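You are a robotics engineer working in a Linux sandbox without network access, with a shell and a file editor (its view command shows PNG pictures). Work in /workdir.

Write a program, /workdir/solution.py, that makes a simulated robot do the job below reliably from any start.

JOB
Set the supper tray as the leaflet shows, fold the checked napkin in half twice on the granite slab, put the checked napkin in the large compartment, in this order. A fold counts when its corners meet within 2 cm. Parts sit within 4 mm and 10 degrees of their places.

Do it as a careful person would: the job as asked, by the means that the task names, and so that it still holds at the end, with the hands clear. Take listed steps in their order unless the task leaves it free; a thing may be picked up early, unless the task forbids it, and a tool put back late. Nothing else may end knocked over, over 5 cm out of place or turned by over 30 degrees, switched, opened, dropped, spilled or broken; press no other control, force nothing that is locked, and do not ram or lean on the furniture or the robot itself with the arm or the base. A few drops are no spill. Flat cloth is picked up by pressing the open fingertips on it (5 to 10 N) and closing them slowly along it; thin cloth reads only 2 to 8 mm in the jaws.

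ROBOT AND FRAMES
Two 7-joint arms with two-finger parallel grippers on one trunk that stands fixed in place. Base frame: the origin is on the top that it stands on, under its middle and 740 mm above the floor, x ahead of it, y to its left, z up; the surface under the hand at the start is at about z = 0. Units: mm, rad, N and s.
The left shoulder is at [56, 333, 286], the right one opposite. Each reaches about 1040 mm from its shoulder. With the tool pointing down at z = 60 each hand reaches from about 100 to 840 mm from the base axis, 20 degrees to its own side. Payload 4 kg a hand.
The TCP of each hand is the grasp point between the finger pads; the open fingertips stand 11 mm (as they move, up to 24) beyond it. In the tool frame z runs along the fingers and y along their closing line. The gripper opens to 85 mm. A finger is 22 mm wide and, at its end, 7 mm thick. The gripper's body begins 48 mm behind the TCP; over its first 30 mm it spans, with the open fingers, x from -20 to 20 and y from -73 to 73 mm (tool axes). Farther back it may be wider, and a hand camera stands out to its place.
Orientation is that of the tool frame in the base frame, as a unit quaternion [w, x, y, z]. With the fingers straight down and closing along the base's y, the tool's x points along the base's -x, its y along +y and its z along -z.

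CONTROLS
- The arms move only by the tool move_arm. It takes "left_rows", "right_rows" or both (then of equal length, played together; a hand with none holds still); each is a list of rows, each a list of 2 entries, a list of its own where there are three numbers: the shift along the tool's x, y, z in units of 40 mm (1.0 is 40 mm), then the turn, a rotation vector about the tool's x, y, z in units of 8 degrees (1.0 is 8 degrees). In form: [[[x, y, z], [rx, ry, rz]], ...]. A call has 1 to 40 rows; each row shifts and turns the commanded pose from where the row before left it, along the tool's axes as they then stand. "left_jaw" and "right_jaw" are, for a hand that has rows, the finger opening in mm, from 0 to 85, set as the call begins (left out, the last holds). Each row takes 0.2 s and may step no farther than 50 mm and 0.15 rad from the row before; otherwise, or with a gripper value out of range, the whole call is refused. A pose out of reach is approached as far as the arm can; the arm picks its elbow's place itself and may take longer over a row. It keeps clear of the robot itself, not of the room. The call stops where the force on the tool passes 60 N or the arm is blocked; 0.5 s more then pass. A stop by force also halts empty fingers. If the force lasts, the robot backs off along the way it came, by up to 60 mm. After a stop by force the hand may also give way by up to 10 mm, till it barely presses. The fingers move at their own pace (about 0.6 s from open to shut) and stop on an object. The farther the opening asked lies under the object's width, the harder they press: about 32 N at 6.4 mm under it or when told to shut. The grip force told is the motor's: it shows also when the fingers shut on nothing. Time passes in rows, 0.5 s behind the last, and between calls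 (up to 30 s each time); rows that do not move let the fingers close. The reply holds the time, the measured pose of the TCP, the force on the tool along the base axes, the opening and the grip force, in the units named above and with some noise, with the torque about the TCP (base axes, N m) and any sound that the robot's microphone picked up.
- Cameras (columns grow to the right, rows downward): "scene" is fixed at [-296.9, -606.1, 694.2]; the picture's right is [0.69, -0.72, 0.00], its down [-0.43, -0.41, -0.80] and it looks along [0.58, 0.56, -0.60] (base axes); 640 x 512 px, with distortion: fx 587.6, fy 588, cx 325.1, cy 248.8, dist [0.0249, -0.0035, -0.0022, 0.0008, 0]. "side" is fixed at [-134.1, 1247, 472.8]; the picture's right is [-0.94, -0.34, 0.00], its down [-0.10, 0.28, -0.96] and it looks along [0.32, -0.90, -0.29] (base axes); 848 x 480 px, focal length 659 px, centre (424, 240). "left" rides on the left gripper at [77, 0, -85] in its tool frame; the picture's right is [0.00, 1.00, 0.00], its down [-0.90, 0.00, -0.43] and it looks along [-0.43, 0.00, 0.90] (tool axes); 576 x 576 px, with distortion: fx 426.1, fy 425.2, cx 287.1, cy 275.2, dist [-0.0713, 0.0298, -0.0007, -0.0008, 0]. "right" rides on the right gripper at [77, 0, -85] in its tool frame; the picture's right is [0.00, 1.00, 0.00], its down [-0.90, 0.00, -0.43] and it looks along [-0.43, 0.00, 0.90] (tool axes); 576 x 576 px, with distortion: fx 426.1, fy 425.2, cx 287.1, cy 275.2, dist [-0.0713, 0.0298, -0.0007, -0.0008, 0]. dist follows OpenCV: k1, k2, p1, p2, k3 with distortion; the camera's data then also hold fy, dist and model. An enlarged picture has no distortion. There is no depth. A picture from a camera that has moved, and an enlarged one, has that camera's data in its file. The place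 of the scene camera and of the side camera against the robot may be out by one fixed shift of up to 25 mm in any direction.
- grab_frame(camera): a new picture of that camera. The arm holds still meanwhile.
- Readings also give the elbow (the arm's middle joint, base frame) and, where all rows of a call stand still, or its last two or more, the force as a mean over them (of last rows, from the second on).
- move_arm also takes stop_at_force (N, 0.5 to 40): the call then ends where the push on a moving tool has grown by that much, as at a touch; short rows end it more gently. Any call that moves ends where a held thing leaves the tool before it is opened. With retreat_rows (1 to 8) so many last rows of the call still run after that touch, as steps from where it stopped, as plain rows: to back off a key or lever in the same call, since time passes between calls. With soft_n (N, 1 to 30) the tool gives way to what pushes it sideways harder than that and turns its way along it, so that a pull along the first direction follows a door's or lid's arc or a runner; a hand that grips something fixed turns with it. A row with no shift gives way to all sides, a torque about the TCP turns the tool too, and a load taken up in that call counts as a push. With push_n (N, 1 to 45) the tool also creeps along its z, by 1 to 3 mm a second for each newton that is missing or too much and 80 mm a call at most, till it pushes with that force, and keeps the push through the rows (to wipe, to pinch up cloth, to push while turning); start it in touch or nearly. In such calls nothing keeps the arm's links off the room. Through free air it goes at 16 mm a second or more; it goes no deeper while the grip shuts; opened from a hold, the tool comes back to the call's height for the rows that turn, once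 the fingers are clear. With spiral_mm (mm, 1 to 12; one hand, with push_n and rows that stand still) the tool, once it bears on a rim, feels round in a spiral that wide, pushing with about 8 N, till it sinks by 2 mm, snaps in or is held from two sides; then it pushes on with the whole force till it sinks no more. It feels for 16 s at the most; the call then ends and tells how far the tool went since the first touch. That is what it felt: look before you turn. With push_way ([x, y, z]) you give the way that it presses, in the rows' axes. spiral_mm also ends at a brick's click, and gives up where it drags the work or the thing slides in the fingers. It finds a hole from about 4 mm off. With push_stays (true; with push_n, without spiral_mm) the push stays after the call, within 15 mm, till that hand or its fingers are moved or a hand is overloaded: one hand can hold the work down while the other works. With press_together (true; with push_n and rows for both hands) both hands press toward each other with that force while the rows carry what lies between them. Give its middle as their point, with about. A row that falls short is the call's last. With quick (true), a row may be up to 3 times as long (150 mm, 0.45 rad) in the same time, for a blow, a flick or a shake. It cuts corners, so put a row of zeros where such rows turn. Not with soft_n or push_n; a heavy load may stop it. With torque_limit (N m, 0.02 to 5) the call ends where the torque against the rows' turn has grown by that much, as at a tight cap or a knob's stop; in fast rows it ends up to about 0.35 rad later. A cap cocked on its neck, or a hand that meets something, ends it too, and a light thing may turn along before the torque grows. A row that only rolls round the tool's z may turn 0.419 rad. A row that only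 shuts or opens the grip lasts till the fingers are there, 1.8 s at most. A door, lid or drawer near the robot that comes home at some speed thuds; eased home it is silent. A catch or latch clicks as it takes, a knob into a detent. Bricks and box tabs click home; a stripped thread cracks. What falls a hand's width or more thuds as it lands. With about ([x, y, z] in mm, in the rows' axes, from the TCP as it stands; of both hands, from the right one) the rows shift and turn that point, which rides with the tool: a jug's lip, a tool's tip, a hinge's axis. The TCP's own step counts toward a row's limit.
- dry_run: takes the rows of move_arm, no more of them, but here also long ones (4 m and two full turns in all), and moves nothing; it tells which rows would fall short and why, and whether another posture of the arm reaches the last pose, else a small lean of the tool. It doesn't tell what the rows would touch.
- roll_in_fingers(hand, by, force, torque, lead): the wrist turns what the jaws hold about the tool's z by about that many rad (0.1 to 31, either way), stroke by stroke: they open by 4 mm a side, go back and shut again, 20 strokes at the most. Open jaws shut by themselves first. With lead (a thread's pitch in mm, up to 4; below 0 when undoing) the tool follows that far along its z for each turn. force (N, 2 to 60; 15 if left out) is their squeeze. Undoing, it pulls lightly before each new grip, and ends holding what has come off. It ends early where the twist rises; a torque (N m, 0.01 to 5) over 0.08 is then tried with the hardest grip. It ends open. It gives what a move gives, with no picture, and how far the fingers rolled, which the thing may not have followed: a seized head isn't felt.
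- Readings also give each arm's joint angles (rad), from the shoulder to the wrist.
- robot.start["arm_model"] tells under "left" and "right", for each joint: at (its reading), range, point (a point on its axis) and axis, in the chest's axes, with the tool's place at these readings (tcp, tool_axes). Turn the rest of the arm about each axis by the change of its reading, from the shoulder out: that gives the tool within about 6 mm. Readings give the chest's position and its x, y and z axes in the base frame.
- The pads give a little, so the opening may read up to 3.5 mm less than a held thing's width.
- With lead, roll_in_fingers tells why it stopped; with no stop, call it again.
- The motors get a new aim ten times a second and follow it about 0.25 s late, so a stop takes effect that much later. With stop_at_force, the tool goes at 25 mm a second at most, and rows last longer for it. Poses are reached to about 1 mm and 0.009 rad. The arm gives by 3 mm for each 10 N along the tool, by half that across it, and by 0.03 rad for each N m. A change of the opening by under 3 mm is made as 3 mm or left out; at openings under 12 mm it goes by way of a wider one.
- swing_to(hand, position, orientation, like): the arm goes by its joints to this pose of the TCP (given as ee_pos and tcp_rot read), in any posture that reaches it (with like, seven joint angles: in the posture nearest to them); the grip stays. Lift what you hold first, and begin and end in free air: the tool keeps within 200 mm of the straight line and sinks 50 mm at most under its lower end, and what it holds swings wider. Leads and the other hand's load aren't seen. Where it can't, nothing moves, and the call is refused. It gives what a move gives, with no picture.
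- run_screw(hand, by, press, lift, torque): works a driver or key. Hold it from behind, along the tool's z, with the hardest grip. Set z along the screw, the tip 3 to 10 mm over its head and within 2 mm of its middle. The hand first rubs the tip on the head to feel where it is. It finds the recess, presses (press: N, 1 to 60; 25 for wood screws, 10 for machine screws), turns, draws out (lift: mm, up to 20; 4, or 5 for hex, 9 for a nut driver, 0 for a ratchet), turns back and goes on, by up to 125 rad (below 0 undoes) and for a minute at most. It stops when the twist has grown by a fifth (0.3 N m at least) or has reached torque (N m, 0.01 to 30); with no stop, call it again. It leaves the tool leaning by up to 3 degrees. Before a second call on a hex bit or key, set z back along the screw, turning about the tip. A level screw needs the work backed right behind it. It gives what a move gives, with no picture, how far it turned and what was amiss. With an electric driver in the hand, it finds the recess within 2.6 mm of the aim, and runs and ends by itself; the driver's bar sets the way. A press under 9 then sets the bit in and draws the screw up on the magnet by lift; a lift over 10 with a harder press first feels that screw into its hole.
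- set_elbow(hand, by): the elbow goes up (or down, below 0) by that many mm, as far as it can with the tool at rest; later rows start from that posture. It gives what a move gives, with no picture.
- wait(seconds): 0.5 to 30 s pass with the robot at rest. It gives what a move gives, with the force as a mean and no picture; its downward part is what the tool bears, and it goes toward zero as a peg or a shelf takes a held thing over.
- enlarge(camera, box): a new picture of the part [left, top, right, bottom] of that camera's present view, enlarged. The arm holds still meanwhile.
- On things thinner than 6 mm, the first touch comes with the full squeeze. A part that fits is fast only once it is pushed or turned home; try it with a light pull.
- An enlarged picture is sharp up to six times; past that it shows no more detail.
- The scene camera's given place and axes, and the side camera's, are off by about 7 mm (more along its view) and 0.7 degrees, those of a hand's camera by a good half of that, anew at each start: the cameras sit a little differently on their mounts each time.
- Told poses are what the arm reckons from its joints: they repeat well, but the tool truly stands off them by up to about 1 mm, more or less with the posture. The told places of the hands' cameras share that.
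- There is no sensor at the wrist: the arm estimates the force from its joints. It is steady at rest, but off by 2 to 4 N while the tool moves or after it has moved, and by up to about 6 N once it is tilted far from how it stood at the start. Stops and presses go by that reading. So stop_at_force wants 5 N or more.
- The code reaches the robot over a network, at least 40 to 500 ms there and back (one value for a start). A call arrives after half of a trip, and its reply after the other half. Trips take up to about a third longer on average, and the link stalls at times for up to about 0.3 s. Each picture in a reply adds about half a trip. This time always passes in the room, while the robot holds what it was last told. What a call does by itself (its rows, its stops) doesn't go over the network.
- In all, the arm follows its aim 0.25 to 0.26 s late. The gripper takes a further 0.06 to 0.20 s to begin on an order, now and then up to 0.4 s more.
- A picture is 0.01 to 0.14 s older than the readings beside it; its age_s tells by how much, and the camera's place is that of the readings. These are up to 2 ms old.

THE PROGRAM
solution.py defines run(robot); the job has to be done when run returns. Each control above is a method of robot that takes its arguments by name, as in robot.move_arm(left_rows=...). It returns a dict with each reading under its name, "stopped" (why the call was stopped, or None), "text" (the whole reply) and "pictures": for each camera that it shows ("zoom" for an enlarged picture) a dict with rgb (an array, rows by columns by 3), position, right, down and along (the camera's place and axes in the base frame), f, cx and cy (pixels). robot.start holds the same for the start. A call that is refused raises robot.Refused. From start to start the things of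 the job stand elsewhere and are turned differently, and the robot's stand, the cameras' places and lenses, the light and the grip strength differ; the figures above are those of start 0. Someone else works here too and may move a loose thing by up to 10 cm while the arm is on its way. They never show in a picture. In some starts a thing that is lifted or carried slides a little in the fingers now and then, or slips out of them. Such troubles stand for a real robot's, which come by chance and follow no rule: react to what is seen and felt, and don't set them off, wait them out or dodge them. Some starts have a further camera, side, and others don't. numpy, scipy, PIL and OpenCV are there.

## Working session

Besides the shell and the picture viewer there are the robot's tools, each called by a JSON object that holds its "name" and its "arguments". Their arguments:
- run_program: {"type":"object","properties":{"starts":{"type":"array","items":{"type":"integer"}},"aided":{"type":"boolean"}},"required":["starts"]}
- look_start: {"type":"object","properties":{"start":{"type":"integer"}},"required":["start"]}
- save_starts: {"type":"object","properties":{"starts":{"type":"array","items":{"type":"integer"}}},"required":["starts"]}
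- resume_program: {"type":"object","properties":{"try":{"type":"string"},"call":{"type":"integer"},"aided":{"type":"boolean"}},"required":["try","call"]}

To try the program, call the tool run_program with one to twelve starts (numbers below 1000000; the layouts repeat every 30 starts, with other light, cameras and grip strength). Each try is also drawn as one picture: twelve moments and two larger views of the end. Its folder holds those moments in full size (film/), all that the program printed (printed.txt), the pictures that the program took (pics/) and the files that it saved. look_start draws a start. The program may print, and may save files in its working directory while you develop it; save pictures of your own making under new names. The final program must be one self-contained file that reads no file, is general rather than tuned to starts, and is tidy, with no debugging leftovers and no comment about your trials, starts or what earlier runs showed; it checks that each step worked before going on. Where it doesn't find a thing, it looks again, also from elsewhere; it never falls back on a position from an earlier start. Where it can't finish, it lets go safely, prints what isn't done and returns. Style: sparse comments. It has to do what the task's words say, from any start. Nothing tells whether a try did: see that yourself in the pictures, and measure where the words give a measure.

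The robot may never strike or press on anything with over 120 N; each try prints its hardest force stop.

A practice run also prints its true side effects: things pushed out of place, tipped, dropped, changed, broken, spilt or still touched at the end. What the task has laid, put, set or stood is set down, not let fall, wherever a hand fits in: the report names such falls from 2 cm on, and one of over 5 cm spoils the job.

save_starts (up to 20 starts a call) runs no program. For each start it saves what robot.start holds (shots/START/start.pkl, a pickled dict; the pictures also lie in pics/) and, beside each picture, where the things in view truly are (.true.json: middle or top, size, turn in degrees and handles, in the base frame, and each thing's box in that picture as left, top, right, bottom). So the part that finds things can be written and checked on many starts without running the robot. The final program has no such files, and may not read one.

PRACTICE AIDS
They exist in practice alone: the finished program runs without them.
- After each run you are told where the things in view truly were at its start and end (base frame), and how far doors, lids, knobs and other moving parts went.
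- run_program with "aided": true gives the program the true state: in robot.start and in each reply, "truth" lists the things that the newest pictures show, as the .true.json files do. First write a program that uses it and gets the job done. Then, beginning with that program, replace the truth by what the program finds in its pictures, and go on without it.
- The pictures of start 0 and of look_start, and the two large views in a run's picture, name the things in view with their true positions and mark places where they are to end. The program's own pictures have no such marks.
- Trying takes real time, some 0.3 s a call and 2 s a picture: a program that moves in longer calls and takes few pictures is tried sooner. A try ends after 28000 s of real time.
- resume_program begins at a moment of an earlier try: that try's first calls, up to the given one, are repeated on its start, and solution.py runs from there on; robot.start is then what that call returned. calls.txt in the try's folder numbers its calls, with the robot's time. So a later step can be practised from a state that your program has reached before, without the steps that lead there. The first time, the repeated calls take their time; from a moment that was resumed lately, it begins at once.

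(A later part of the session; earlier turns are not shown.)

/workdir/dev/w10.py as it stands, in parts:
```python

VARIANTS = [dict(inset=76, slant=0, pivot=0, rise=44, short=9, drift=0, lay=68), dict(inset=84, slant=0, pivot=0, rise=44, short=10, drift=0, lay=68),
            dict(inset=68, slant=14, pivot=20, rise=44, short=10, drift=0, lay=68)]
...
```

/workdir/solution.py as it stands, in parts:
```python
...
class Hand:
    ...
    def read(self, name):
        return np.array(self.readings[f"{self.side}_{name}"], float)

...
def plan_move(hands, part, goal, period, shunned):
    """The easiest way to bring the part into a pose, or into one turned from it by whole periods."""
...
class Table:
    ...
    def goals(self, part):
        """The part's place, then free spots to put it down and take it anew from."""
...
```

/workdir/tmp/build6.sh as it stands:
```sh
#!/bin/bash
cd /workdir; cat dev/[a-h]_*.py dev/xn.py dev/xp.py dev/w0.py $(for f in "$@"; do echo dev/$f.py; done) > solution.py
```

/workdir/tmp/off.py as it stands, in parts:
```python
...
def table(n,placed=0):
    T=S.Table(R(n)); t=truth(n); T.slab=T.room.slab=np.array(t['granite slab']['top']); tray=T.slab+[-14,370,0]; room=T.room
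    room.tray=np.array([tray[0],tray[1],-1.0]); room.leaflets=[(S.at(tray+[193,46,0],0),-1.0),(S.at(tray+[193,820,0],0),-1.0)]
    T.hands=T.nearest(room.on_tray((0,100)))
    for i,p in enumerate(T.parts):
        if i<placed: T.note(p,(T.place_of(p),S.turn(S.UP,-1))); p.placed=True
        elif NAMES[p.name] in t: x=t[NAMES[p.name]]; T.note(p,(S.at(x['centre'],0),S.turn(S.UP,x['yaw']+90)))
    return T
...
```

View /workdir/runs/070_start17906/film.png

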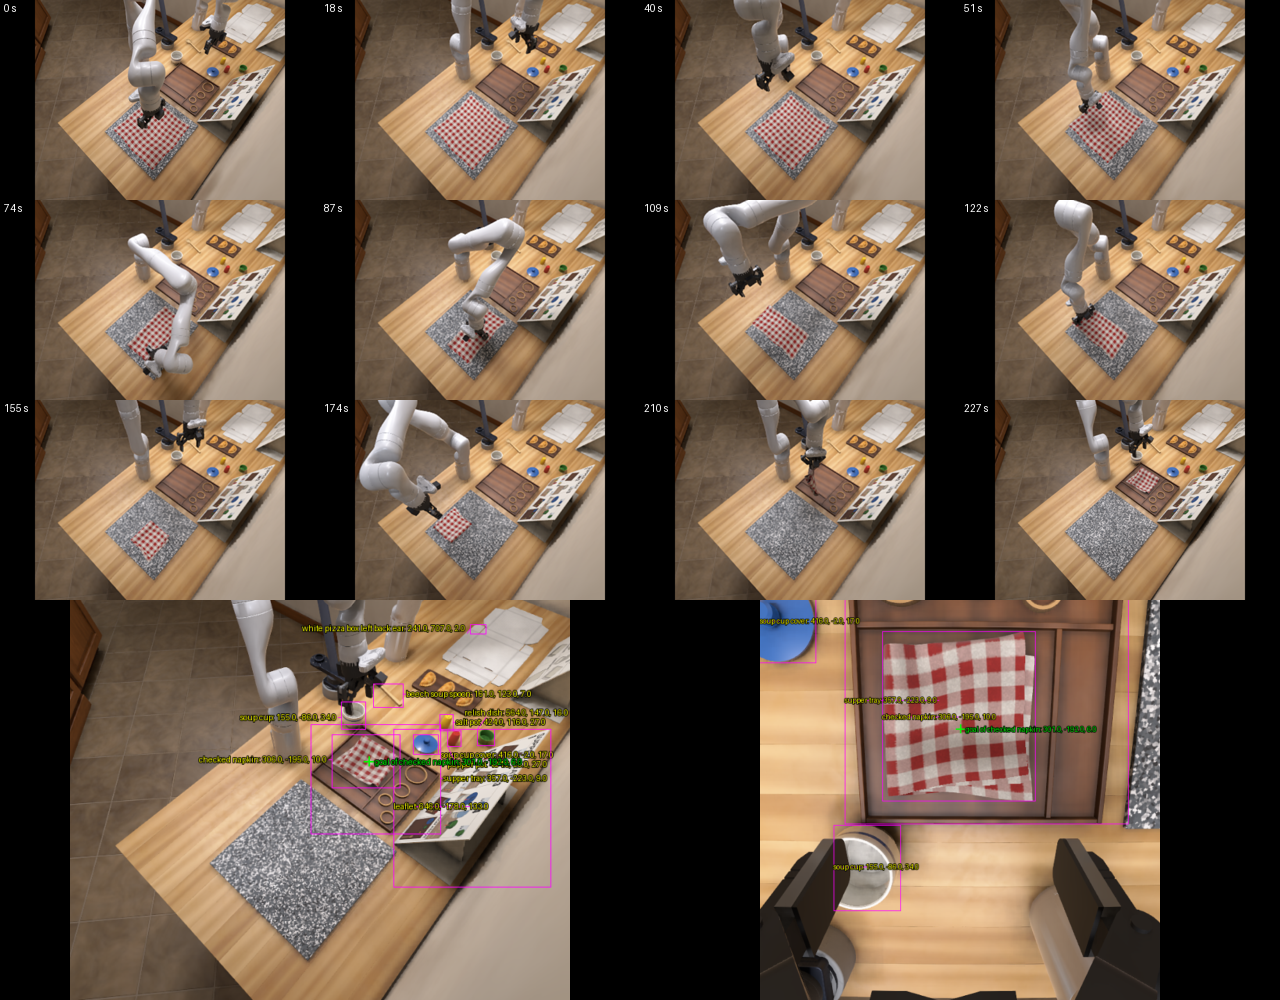

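```bash
cd /workdir && cat tmp/off.py tmp/rp.py; cat dev/e_setting.py
```

```text
"""offline helpers: rebuild a Table from a shot and recorded pictures"""
import pickle,sys,os,json,glob,importlib.util,numpy as np,cv2
np.set_printoptions(precision=1,suppress=True,linewidth=200)
src=''.join(open(f).read() for f in sorted(glob.glob('/workdir/dev/[a-h]_*.py')))
open('/workdir/tmp/sol_cur.py','w').write(src)
spec=importlib.util.spec_from_file_location('sol','/workdir/tmp/sol_cur.py'); S=importlib.util.module_from_spec(spec); spec.loader.exec_module(S)
NAMES = dict(cup='soup cup', cover='soup cup cover', dish='relish dish', salt='salt pot', pepper='pepper pot', spoon='beech soup spoon')
class R:
    class Refused(Exception): pass
    def __init__(s,n): s.start=pickle.load(open('/workdir/shots/%d/start.pkl'%(n%30),'rb'))
def truth(n): return {t['name']:t for c in ('right','left','scene','side') if os.path.exists('/workdir/shots/%d/pics/000_%s.true.json'%(n%30,c)) for t in json.load(open('/workdir/shots/%d/pics/000_%s.true.json'%(n%30,c)))['things']}
def table(n,placed=0):
    T=S.Table(R(n)); t=truth(n); T.slab=T.room.slab=np.array(t['granite slab']['top']); tray=T.slab+[-14,370,0]; room=T.room
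    room.tray=np.array([tray[0],tray[1],-1.0]); room.leaflets=[(S.at(tray+[193,46,0],0),-1.0),(S.at(tray+[193,820,0],0),-1.0)]
    T.hands=T.nearest(room.on_tray((0,100)))
    for i,p in enumerate(T.parts):
        if i<placed: T.note(p,(T.place_of(p),S.turn(S.UP,-1))); p.placed=True
        elif NAMES[p.name] in t: x=t[NAMES[p.name]]; T.note(p,(S.at(x['centre'],0),S.turn(S.UP,x['yaw']+90)))
    return T
def view(path,hand):
    d=json.load(open(path[:-4]+'.json')); d['rgb']=cv2.imread(path)[...,::-1]; return S.View(d,hand)
def pics(d): return sorted([p for p in glob.glob(d+'/pics/*.png') if '/000_' not in p],key=lambda p:int(p.split('/')[-1].split('_')[0]))
"""replay the survey of an unaided run from its pictures"""
from off import *
import time
def replay(d):
    n=int(d.split('start')[1]); T=S.Table(R(n)); P=[p for p in pics(d) if p.endswith(('left.png','right.png'))]; it=iter(P); T.P=P; T.it=it
    def look(h,*a,**k):
        p=next(it); assert p.endswith(h.side+'.png'),(p,h.side); h.readings[h.side+'_finger_gap']=85; return view(p,h)
    S.Hand.look_at=look; S.Hand.park=lambda h:None
    T.get_bearings(); return T
def cmap(T,path):
    c,st,away=T.room.clutter; im=cv2.cvtColor(np.clip(away*2,0,255).astype(np.uint8),cv2.COLOR_GRAY2BGR)
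    for name,ps in T.room.posts.items():
        for p,r,t in ps: cv2.circle(im,(int((p[1]-c[1])/st),int((p[0]-c[0])/st)),int(r/st),(0,0,255),1)
    cv2.imwrite(path,cv2.resize(im[::-1,::-1],None,fx=2,fy=2))
if __name__=='__main__':
    T=replay(glob.glob('/workdir/runs/%s_start%s'%(sys.argv[1],sys.argv[2]))[0]); print(T.room.tray,[(p.name,p.pose[0]) for p in T.parts], T.room.leaflets)
    cmap(T,'m1.png'); cup=T.parts[0]
    for h in T.hands: print(h.side,h.chain.base,len(S.grips(h,cup)))
    for g in T.goals(cup):
        t=time.time(); m=S.plan_move(T.hands,cup,*g,[]); print(g[0][0],m and m.hand.side,'%.1f'%(time.time()-t))


class Move:
    """A way to bring a part somewhere: the hand, the part's pose in the tool frame, the opening, and its path."""

    LEVELS = np.array([34.0, 50.0, 76.0, 92.0, 120.0, 170.0])

    def __init__(self, hand, part, hold, opening, goal):
        self.hand, self.part, self.hold, self.opening, self.goal = hand, part, hold, opening, goal
        self.start, self.path = part.pose, None

    def tool_at(self, pose):
        return compose(pose, inverse(self.hold))

    def poses(self):
        start = self.tool_at(self.part.pose)
        hover = raised(start, self.part.top - self.part.tips + 28)
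        return [hover, start] + [self.tool_at(pose) for pose in self.path + [self.goal]]

    def route(self, spin, via):
        """The lowest free path by way of a point, with the wrist turning by `spin`, and its cost."""
        a, (b, turned), room = self.part.pose[0], self.goal, self.hand.room
        legs = np.cumsum([0, norm((via - a)[:2]), norm((b - via)[:2])]) + [0, 1, 2]
        run = np.linspace(0, legs[2], int((legs[2] + abs(spin)) / 20) + 2)
        feet = np.stack([np.interp(run, legs, [a[i], via[i], b[i]]) for i in (0, 1)] + [0 * run], axis=1)
        yaws = np.unwrap([heading(p - self.hand.chain.base) for p in feet], period=360) + spin * run / legs[2]
        flat = [(p, turn(UP, yaw) @ turned) for p, yaw in zip(feet, yaws - yaws[-1])]
        shape = np.vstack([(hand_points(int(self.part.width)) - self.hold[0]) @ self.hold[1], self.part.shape])
        points = np.array([shape @ r.T + p for p, r in flat])
        clear = np.array([room.distance(points + z * UP, (self.part.name,)).min(axis=1) for z in self.LEVELS])
        first, last = np.searchsorted(self.LEVELS, [a[2] + 22, b[2] + 22])
        need = np.minimum.reduce([max(clear[first, 0] - 2, 1) + run / 6, max(clear[last, -1] - 2, 1) + run[::-1] / 6,
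                                  np.full(len(run), 13)])
        free = clear >= need
        free[:first, 0] = free[:last, -1] = False
        if not free.any(axis=0).all():
            return np.inf, None
        heights = ndimage.maximum_filter1d(self.LEVELS[np.argmax(free, axis=0)], 3)
        return (heights - 29).mean() * legs[2], [raised(pose, z) for pose, z in zip(flat, heights)]

    def find_path(self, spin):
        a, b = self.part.pose[0], self.goal[0]
        vias = [(a + b) / 2 + k * unit(np.cross(UP, b - a)) for k in (0, 70, -70, 150, -150)]
        vias += [b + 130 * way(k) for k in (120, 160, 200)] + [a + 90 * way(k) for k in (0, 180, 270)]
        routes = sorted((self.route(spin, via) for via in vias), key=lambda route: route[0])
        for _, self.path in routes[:4]:
            if self.path and self.hand.chain.plan(self.poses(), self.hand.joints)[1] < 0.9:
                return True
        return False


def grips(hand, part):
    """The free ways for a hand to take a part: cost, the part's pose in the tool frame, and the opening."""
    found, level = [], (np.zeros(3), upright(part.pose[1]))
    pitches, depths = ((30, 38, 48, 60, 85), (10, 3)) if part.lies else (part.pitches, (10,))
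    pitches = sorted({sign * pitch for pitch in pitches for sign in (1, -1)})
    for yaw, pitch, (ahead, aside, above, opening), deep in product(part.grip_yaws(), pitches, part.spots, depths):
        r = tool(yaw, pitch)
        pad = ahead * level[1][:, 0] + aside * r[:, 1] + (part.tips + above - 10 * r[2, 2] + 11 * abs(r[2, 0])) * UP
        hold = compose(inverse((pad - (reach_of_tips(part.width) - deep) * r[:, 2], r)), level)
        cost = stance(hand, part, compose(part.pose, inverse(hold)), opening)
        if cost < np.inf:
            lean = abs(abs(pitch) - 45 * part.lies)
            found.append((cost + lean / 50 + (abs(ahead) + 2 * above + 20 - 2 * deep) / 15, hold, opening))
    return found


def stance(hand, part, pose, gap):
    """The cost of having the fingers at a part in this pose."""
    room, stretch = hand.room, hand.chain.stretch(pose)
    points = hand_points(int(gap)) @ pose[1].T + pose[0]
    if stretch >= 1 or points[:, 2].min() < room.level(pose[0]) - 1:
        return np.inf
    walls = room.over_tray(points).min()
    others = room.clearance([pose, raised(pose, 30)], gap, (part.name, "table", "tray", *part.under))
    if others < 3 or walls < -2:
        return np.inf
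    return 0.6 * stretch + max(0.0, 1 - others / 22) + max(0.0, 1 - walls / 4) + 2 * (walls < 0.3)


def plan_move(hands, part, goal, period, shunned):
    """The easiest way to bring the part into a pose, or into one turned from it by whole periods."""
    options = []
    for hand in hands:
        sweep = heading(goal[0] - hand.chain.base) - heading(part.pose[0] - hand.chain.base)
        twist = goal[1] @ (part.pose[1] if goal[1][2, 2] < 0.5 else upright(part.pose[1])).T
        first = wrap(heading(twist[:, 0]) - sweep)
        spins = [spin for spin in first + np.arange(-360, 361, period) if abs(spin) < max(190, 130 + period / 3)]
        for cost, hold, opening in grips(hand, part):
            cost += 0.4 * (hand is not hands[0])
            cost += sum(np.trace(part.pose[1] @ hold[1].T @ r.T) > 2.2 for h, r in shunned if h is hand)
            for spin in spins:
                move = Move(hand, part, hold, opening, (goal[0], turn(UP, spin - first) @ goal[1]))
                options.append((cost + abs(spin) / 400, False, spin, move))

    tried = 0
    while options and tried < 25:
        cost, judged, spin, move = options.pop(int(np.argmin([o[0] for o in options])))
        hand, ends = move.hand, (move.tool_at(part.pose), move.tool_at(move.goal))
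        if not judged:
            cost += stance(hand, part, ends[1], part.width + 16)
            if cost < np.inf:
                options.append((cost, True, spin, move))
            continue
        a, b = map(hand.polar, ends)
        b[3] = a[3] + spin + wrap(b[3] - a[3] - spin)
        if hand.chain.plan(hand.arc(a, b), hand.joints)[1] < 0.95:
            if move.find_path(spin):
                return move
            tried += 1
    return None
```

```bash
cd /workdir && cat dev/f_table.py
```

```text
class Table:
    """The two hands and what is known of the things on the table."""

    def __init__(self, robot):
        self.room, readings = Room(), dict(robot.start)
        self.hands = [Hand(robot, readings, self.room, side) for side in ("left", "right")]
        self.parts = make_parts()

    def nearest(self, point):
        return sorted(self.hands, key=lambda hand: norm((hand.chain.base - point)[:2]))

    def use(self, hand):
        """Parks the other hand; at first use, learns from the tray how the camera sits."""
        for other in self.hands:
            if other is not hand:
                other.park()
        if self.room.tray is None or hand.calibrated:
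            return []
        middle = at(self.room.tray, 12)
        yaws = heading(hand.chain.base - middle) + np.arange(-40, 41, 20)
        views = [hand.look_at(middle, distance, yaws + turned, raise_by=6)
                 for turned, distance in ((-90, 440), (0, 320), (90, 440))]
        place, mount, share = fit_tray([self.bare(view) for view in views], self.room.tray, hand.mount,
                                       (10, 10, 1.5, *MOUNT_GIVE))
        if share < 0.7:
            raise Trouble("the tray doesn't show where it was seen")
        self.note_tray(place)
        hand.mount, hand.calibrated = mount, True
        return views

    def hand_for(self, point):
        """The tray's hand, unless the point is too far for it."""
        hand = self.hands[0] if norm(point - self.hands[0].chain.base) < 700 else self.nearest(point)[0]
        self.use(hand)
        return hand

    def bare(self, view):
        """The view without the parts on the tray."""
        view = copy(view)
        view.free = view.free.copy()
        for part in self.parts:
            if part.pose and self.room.level(part.pose[0]):
                view.hide(part.body())
        return view

    def overview(self, offset=0):
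        views = []
        for hand in self.hands:
            for other in self.hands:
                if other is not hand:
                    other.park()
            for bearing in offset + np.array([-55, 0, 55]):
                with suppress(Trouble):
                    target = at(hand.chain.base + 370 * way(bearing), 0)
                    views.append(hand.look_at(target, 620, [bearing + 180], raise_by=6))
            if hand.wood is None and any(view.hand is hand for view in views):
                hand.wood = wood_colour([view for view in views if view.hand is hand])
        return views

    def survey(self, offset):
        """Finds the tray, the leaflets, the napkin and the parts from high above."""
        room = self.room
        room.posts["unseen"] = [((400, 0), 2000, 280)]
        views = self.overview(offset)
        del room.posts["unseen"]
        fits = [fit_tray([min(views, key=lambda view: norm(view.position - at(guess, 0)))], guess, np.zeros(6),
                         (10, 10, 2)) for guess in spot_tray(views)[:3]]
        room.tray = max(fits, key=lambda fit: fit[2])[0]
        room.leaflets, room.slab = spot_leaflets(views, room.tray), spot_napkin(views)
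        if room.slab is None or not room.leaflets:
            raise Trouble("the napkin or the leaflet wasn't found")
        self.hands = self.nearest(room.on_tray((0, 100)))
        views += self.use(self.hands[0])
        for view in views:
            view.seat(view.hand.mount)
        room.leaflets = spot_leaflets([view for view in views if view.hand.calibrated], room.tray, room.leaflets)
        for part in self.parts:
            self.search(part, views)
        room.clutter = spot_clutter(views, room)

    def get_bearings(self):
        for offset in (0, 20):
            with suppress(Trouble):
                return self.survey(offset)
        self.survey(-20)

    def note(self, part, pose):
        part.pose = pose
        self.room.posts[part.name] = part.posts()

    def note_tray(self, place):
        for part in self.parts:
            if part.placed:
                self.note(part, (part.pose[0] + self.place_of(part, place) - self.place_of(part), part.pose[1]))
        self.room.tray = place

    def search(self, part, views, fallen=False):
        pose, share = find_part(views, part, self.room, None, fallen)
        if share < 0.5:
            raise Trouble(f"the {part.name} wasn't found")
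        self.note(part, pose)

    def notice(self, view, part, sought=True, enough=0.8):
        """Brings the part's pose up to date; False if the picture doesn't show it."""
        if not sought and view.sample(part.body()[None], view.free).mean() < 0.9:
            return False
        fits = [fit_part(view, part, part.pose, (4, 4, 0, 0, 0, 3))]
        if fits[0][1] < enough:
            fits.append(find_part([view], part, self.room, part.pose[0], sought))
            fits.append(fit_leaning(view, part, fits[0][0], self.room) if sought else (None, 0.0))
        pose, share = max(fits, key=lambda fit: fit[1])
        if share < (0.55 if sought else 0.7):
            return False
        self.note(part, part.turned(view, pose))
        return True

    def look_for(self, part):
        """Looks at the part from above, and farther round if it has gone."""
        for distance in (330, 480, None, 330):
            if distance is None:
                self.search(part, self.overview(12), fallen=True)
                continue
            view = self.hand_for(part.pose[0]).look_at(part.pose[0], distance)
            for other in self.parts:
                if other is not part and not other.placed:
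                    self.notice(view, other, sought=False)
            if self.notice(view, part):
                return
        raise Trouble(f"the {part.name} wasn't found")

    def see_tray(self, view, span):
        """The tray's place as a near picture shows it, looked for within `span` of the last."""
        view, last = self.bare(view), self.room.tray
        fits = [fit_tray([view], last + [x, y, 0], view.hand.mount, (2, 2, 0.4), (5, 3, 2))
                for x, y in product(np.linspace(-span, span, 2 + span // 3), repeat=2)]
        place, _, share = max(fits, key=lambda fit: fit[2] - 0.02 * norm(fit[0] - last))
        if share < 0.7 and span > 5:
            fits = [fit_tray([view], guess, view.hand.mount, (10, 10, 2)) for guess in spot_tray([view])[:3]]
            place, _, share = max(fits + [(place, None, share + 0.1)], key=lambda fit: fit[2])
        return place if share > 0.55 else last

    def find_tray(self, hand):
        self.note_tray(self.see_tray(hand.look_at(at(self.room.tray, 12), 400), 14))

    def place_of(self, part, tray=None):
        tray = self.room.tray if tray is None else tray
        if part.under:
            cup = self.parts[0]
            return cup.pose[0] + self.place_of(cup, tray) - self.place_of(cup) + (cup.top - 7) * UP
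        spot = RINGS[part.name][:2] if part.name in RINGS else SPOON_PLACE
        return at(tray, TRAY_FLOOR) + turn(UP, tray[2]) @ at(spot, 0)

    def free_spots(self, part):
        """The roomiest bare spots of the table between the two arms."""
        spots = grid(at((320, 0), 12), 0, (130, 250), 10)
        room = self.room.distance(spots, (part.name, "table")) * (np.abs(spots - self.room.slab).max(axis=-1) > 260)
        return [at(spots[i], 0) for i in peaks(np.minimum(room, 150) - part.radius - 15, 3, 9)]

    def goals(self, part):
        """The part's place, then free spots to put it down and take it anew from."""
        if not part.lies:
            yield (self.place_of(part), turn(UP, self.room.tray[2])), part.period or 30
        middle, trial = self.room.on_tray(COMPARTMENT, TRAY_FLOOR), copy(part)
        for spot in [middle] + self.free_spots(part):
            if part.lies or norm(spot - part.pose[0]) > 60:
                yield (spot, np.eye(3)), 30
        for yaw in range(0, 360 * part.lies, 30):
            trial.pose = middle + (part.radius + 1) * UP, turn(UP, yaw) @ part.pose[1]
            if plan_move(self.hands, trial, (middle, np.eye(3)), 30, ()):
                yield trial.pose, 360

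    def loosen(self, spoon):
        """Draws the spoon away from a wall that leaves no room for a finger; False if there is no such wall."""
        p, r = spoon.pose
        handle, shift = p + np.outer([-30, 0, 22], r[:, 0]), 13 * unit(np.cross(UP, r[:, 0]))
        here, left, right = (self.room.over_tray(handle + k * shift - 6 * UP).mean() for k in (0, 1, -1))
        if here > 19 or max(left, right) < here + 7:
            return False
        hand, shift = self.hand_for(p), shift * np.sign(left - right)
        hand.drag(p + 0.3 * shift + 12 * UP, shift, [r[:, 0]], jaw=14, spare=("tray", spoon.name))
        self.note(spoon, (p + shift, r))
        return True

    def take(self, move):
        """Grips the part as planned; False if it has moved or the fingers missed it."""
        hand, part = move.hand, move.part
        hand.travel(move.poses(), jaw=move.opening)
        for _ in range(3):
            before = part.pose
            if not self.notice(hand.picture(), part, enough=0.6) or part.moved(move.start) > 9:
                return False
            if part.moved(before) < 2.5:
                break
        hover, grasp = move.poses()[:2]
        hand.move([hover])
        if not hand.move([grasp], step=5, stop_at_force=8):
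            pose, share = fit_part(hand.picture(), part, part.pose, (4, 4, 0, 0, 0, 2))
            if share > 0.4 and norm(pose[0] - part.pose[0]) < 5:
                hand.stay(jaw=0)
                if abs(hand.gap - part.width) < 4.5:
                    return True
                hand.stay(jaw=move.opening)
        hand.move([hover], step=20)
        return False

    def put(self, move):
        """Carries the part to its goal and sets it down; False if it slipped out."""
        hand, part = move.hand, move.part
        stop = hand.move(move.poses()[2:-1], step=20)
        part.pose = compose(hand.pose, move.hold)
        if hand.gap < part.width - 4.5:
            self.note(part, (at(part.pose[0], self.room.level(part.pose[0])), upright(part.pose[1])))
            hand.back_off(move.opening, 70)
            self.find_tray(hand)
            return False
        goal = at(part.pose[0], move.goal[0][2] if part.lies else self.room.level(part.pose[0])), part.pose[1]
        if not stop:
            view = hand.picture()
            give = (4, 1.5, 1.5 if isinstance(part, Spoon) else 4, 1, 3 if isinstance(part, Cup) else 1.5, 1)
            pose, share = fit_part(view, part, part.pose, give, hand.pose)
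            if share > 0.4:
                part.pose, move.hold = pose, compose(inverse(hand.pose), pose)
            shift = self.place_of(part, self.see_tray(view, 3)) - self.place_of(part)
            goal = move.goal[0] + shift + part.bias, move.goal[1]
        seat = move.tool_at(goal)
        if not stop:
            hand.move([raised(seat, 15)], step=10, settle=1)
        hand.move([raised(seat, -5)], step=2, stop_at_force=6)
        if hand.pose[0][2] - seat[0][2] > 4.5 and not stop and not isinstance(part, Spoon):
            hand.stay(3, push_n=8, spiral_mm=3, push_way=(hand.pose[1].T @ -UP).tolist())
        self.note(part, goal)
        hand.back_off(part.width + 16, part.top - part.tips + 28)
        return norm(goal[0] - self.place_of(part)) < 15

    def sits(self, hand, part, slack=1.0):
        """Whether the part is seen in its place. Nothing guides the spoon, so its aim is corrected."""
        loose = isinstance(part, Spoon)
        view = hand.look_at((2 * self.place_of(part) + at(self.room.tray, 0)) / 3, 320)
        self.note_tray(self.see_tray(view, 10))
        pose, share = fit_part(view, part, (self.place_of(part), part.pose[1]), (4, 4, 0, 0, 0, 3))
        if share < 0.6:
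            return False
        self.note(part, part.turned(view, pose))
        off = pose[0] - self.place_of(part)
        twist = (heading(part.pose[1][:, 0]) - self.room.tray[2] + 60) % 120 - 60 if part.period else 0
        if loose and 2.2 < norm(off) < 6:
            part.bias = part.bias - 0.6 * off
        return norm(off) < slack * (2.2 if loose else 2.8) and abs(twist) < slack * 6.5

    def set_part(self, part):
        shunned, why = [], f"the {part.name} doesn't sit in its place"
        for _ in range(10):
            try:
                self.look_for(part)
                with suppress(Trouble):
                    if isinstance(part, Spoon) and self.loosen(part):
                        self.look_for(part)
                moves = (plan_move(self.hands, part, *goal, shunned) for goal in self.goals(part))
                move = next(filter(None, moves), None)
                if move is None:
                    raise Trouble(f"no way to take the {part.name} to its place")
                self.use(move.hand)
                shunned.append((move.hand, move.tool_at(part.pose)[1]))
                if self.take(move):
                    shunned.pop()
                    part.placed = self.put(move) and self.sits(move.hand, part)
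                elif part.moved(move.start) > 20:
                    shunned.pop()
            except Trouble as trouble:
                why = trouble
            if part.placed:
                return
        raise Trouble(why)

    def check(self):
        """Sets again what the later parts have disturbed; the cover stands for the cup."""
        self.use(self.hands[0])
        for part in self.parts[1:-1]:
            part.placed = self.sits(self.hands[0], part, slack=1.4)
            if not part.placed:
                self.set_part(part)
```

```bash
cd /workdir && cat > tmp/allplans.py <<'EOF'
from off import *
import time
for n in range(30):
    out=[]
    for i in range(6):
        T=table(n,i); p=T.parts[i]
        if p.pose is None: out.append(p.name+':unseen'); continue
        if p.under and T.parts[0].pose is None: continue
        t=time.time()
        for k,g in enumerate(T.goals(p)):
            m=S.plan_move(T.hands,p,*g,[])
            if m: break
        out.append('%s:%s%s(%.0fs)'%(p.name,m.hand.side[0] if m else 'NONE','' if k==0 else '/via%d'%k,time.time()-t))
    print(n,' '.join(out),flush=True)
EOF
cd tmp && (nohup sh -c "python rp.py 068 100606 > r1.txt 2>&1; python allplans.py > r2.txt 2>&1" >/dev/null 2>&1 &) ; cd /workdir && python - <<'EOF'
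s=open('dev/w10.py').read()
i=s.index('VARIANTS'); j=s.index('def run')
s=s[:i]+'''VARIANTS = [dict(inset=76, slant=0, pivot=0, rise=44, short=9, drift=3, lay=72), dict(inset=76, slant=0, pivot=0, rise=44, short=12, drift=3, lay=76),
            dict(inset=79, slant=0, pivot=0, rise=44, short=11, drift=4, lay=73)]
'''+s[j:]
open('dev/w10.py','w').write(s)
EOF
bash tmp/build6.sh w10; python -c "
L=[3,1,4,6,5,9,26,14,22,16,12,28]
print([18000+30*i+l for i,l in enumerate(L)])"; python -m py_compile solution.py
```

```text
[18003, 18031, 18064, 18096, 18125, 18159, 18206, 18224, 18262, 18286, 18312, 18358]
```

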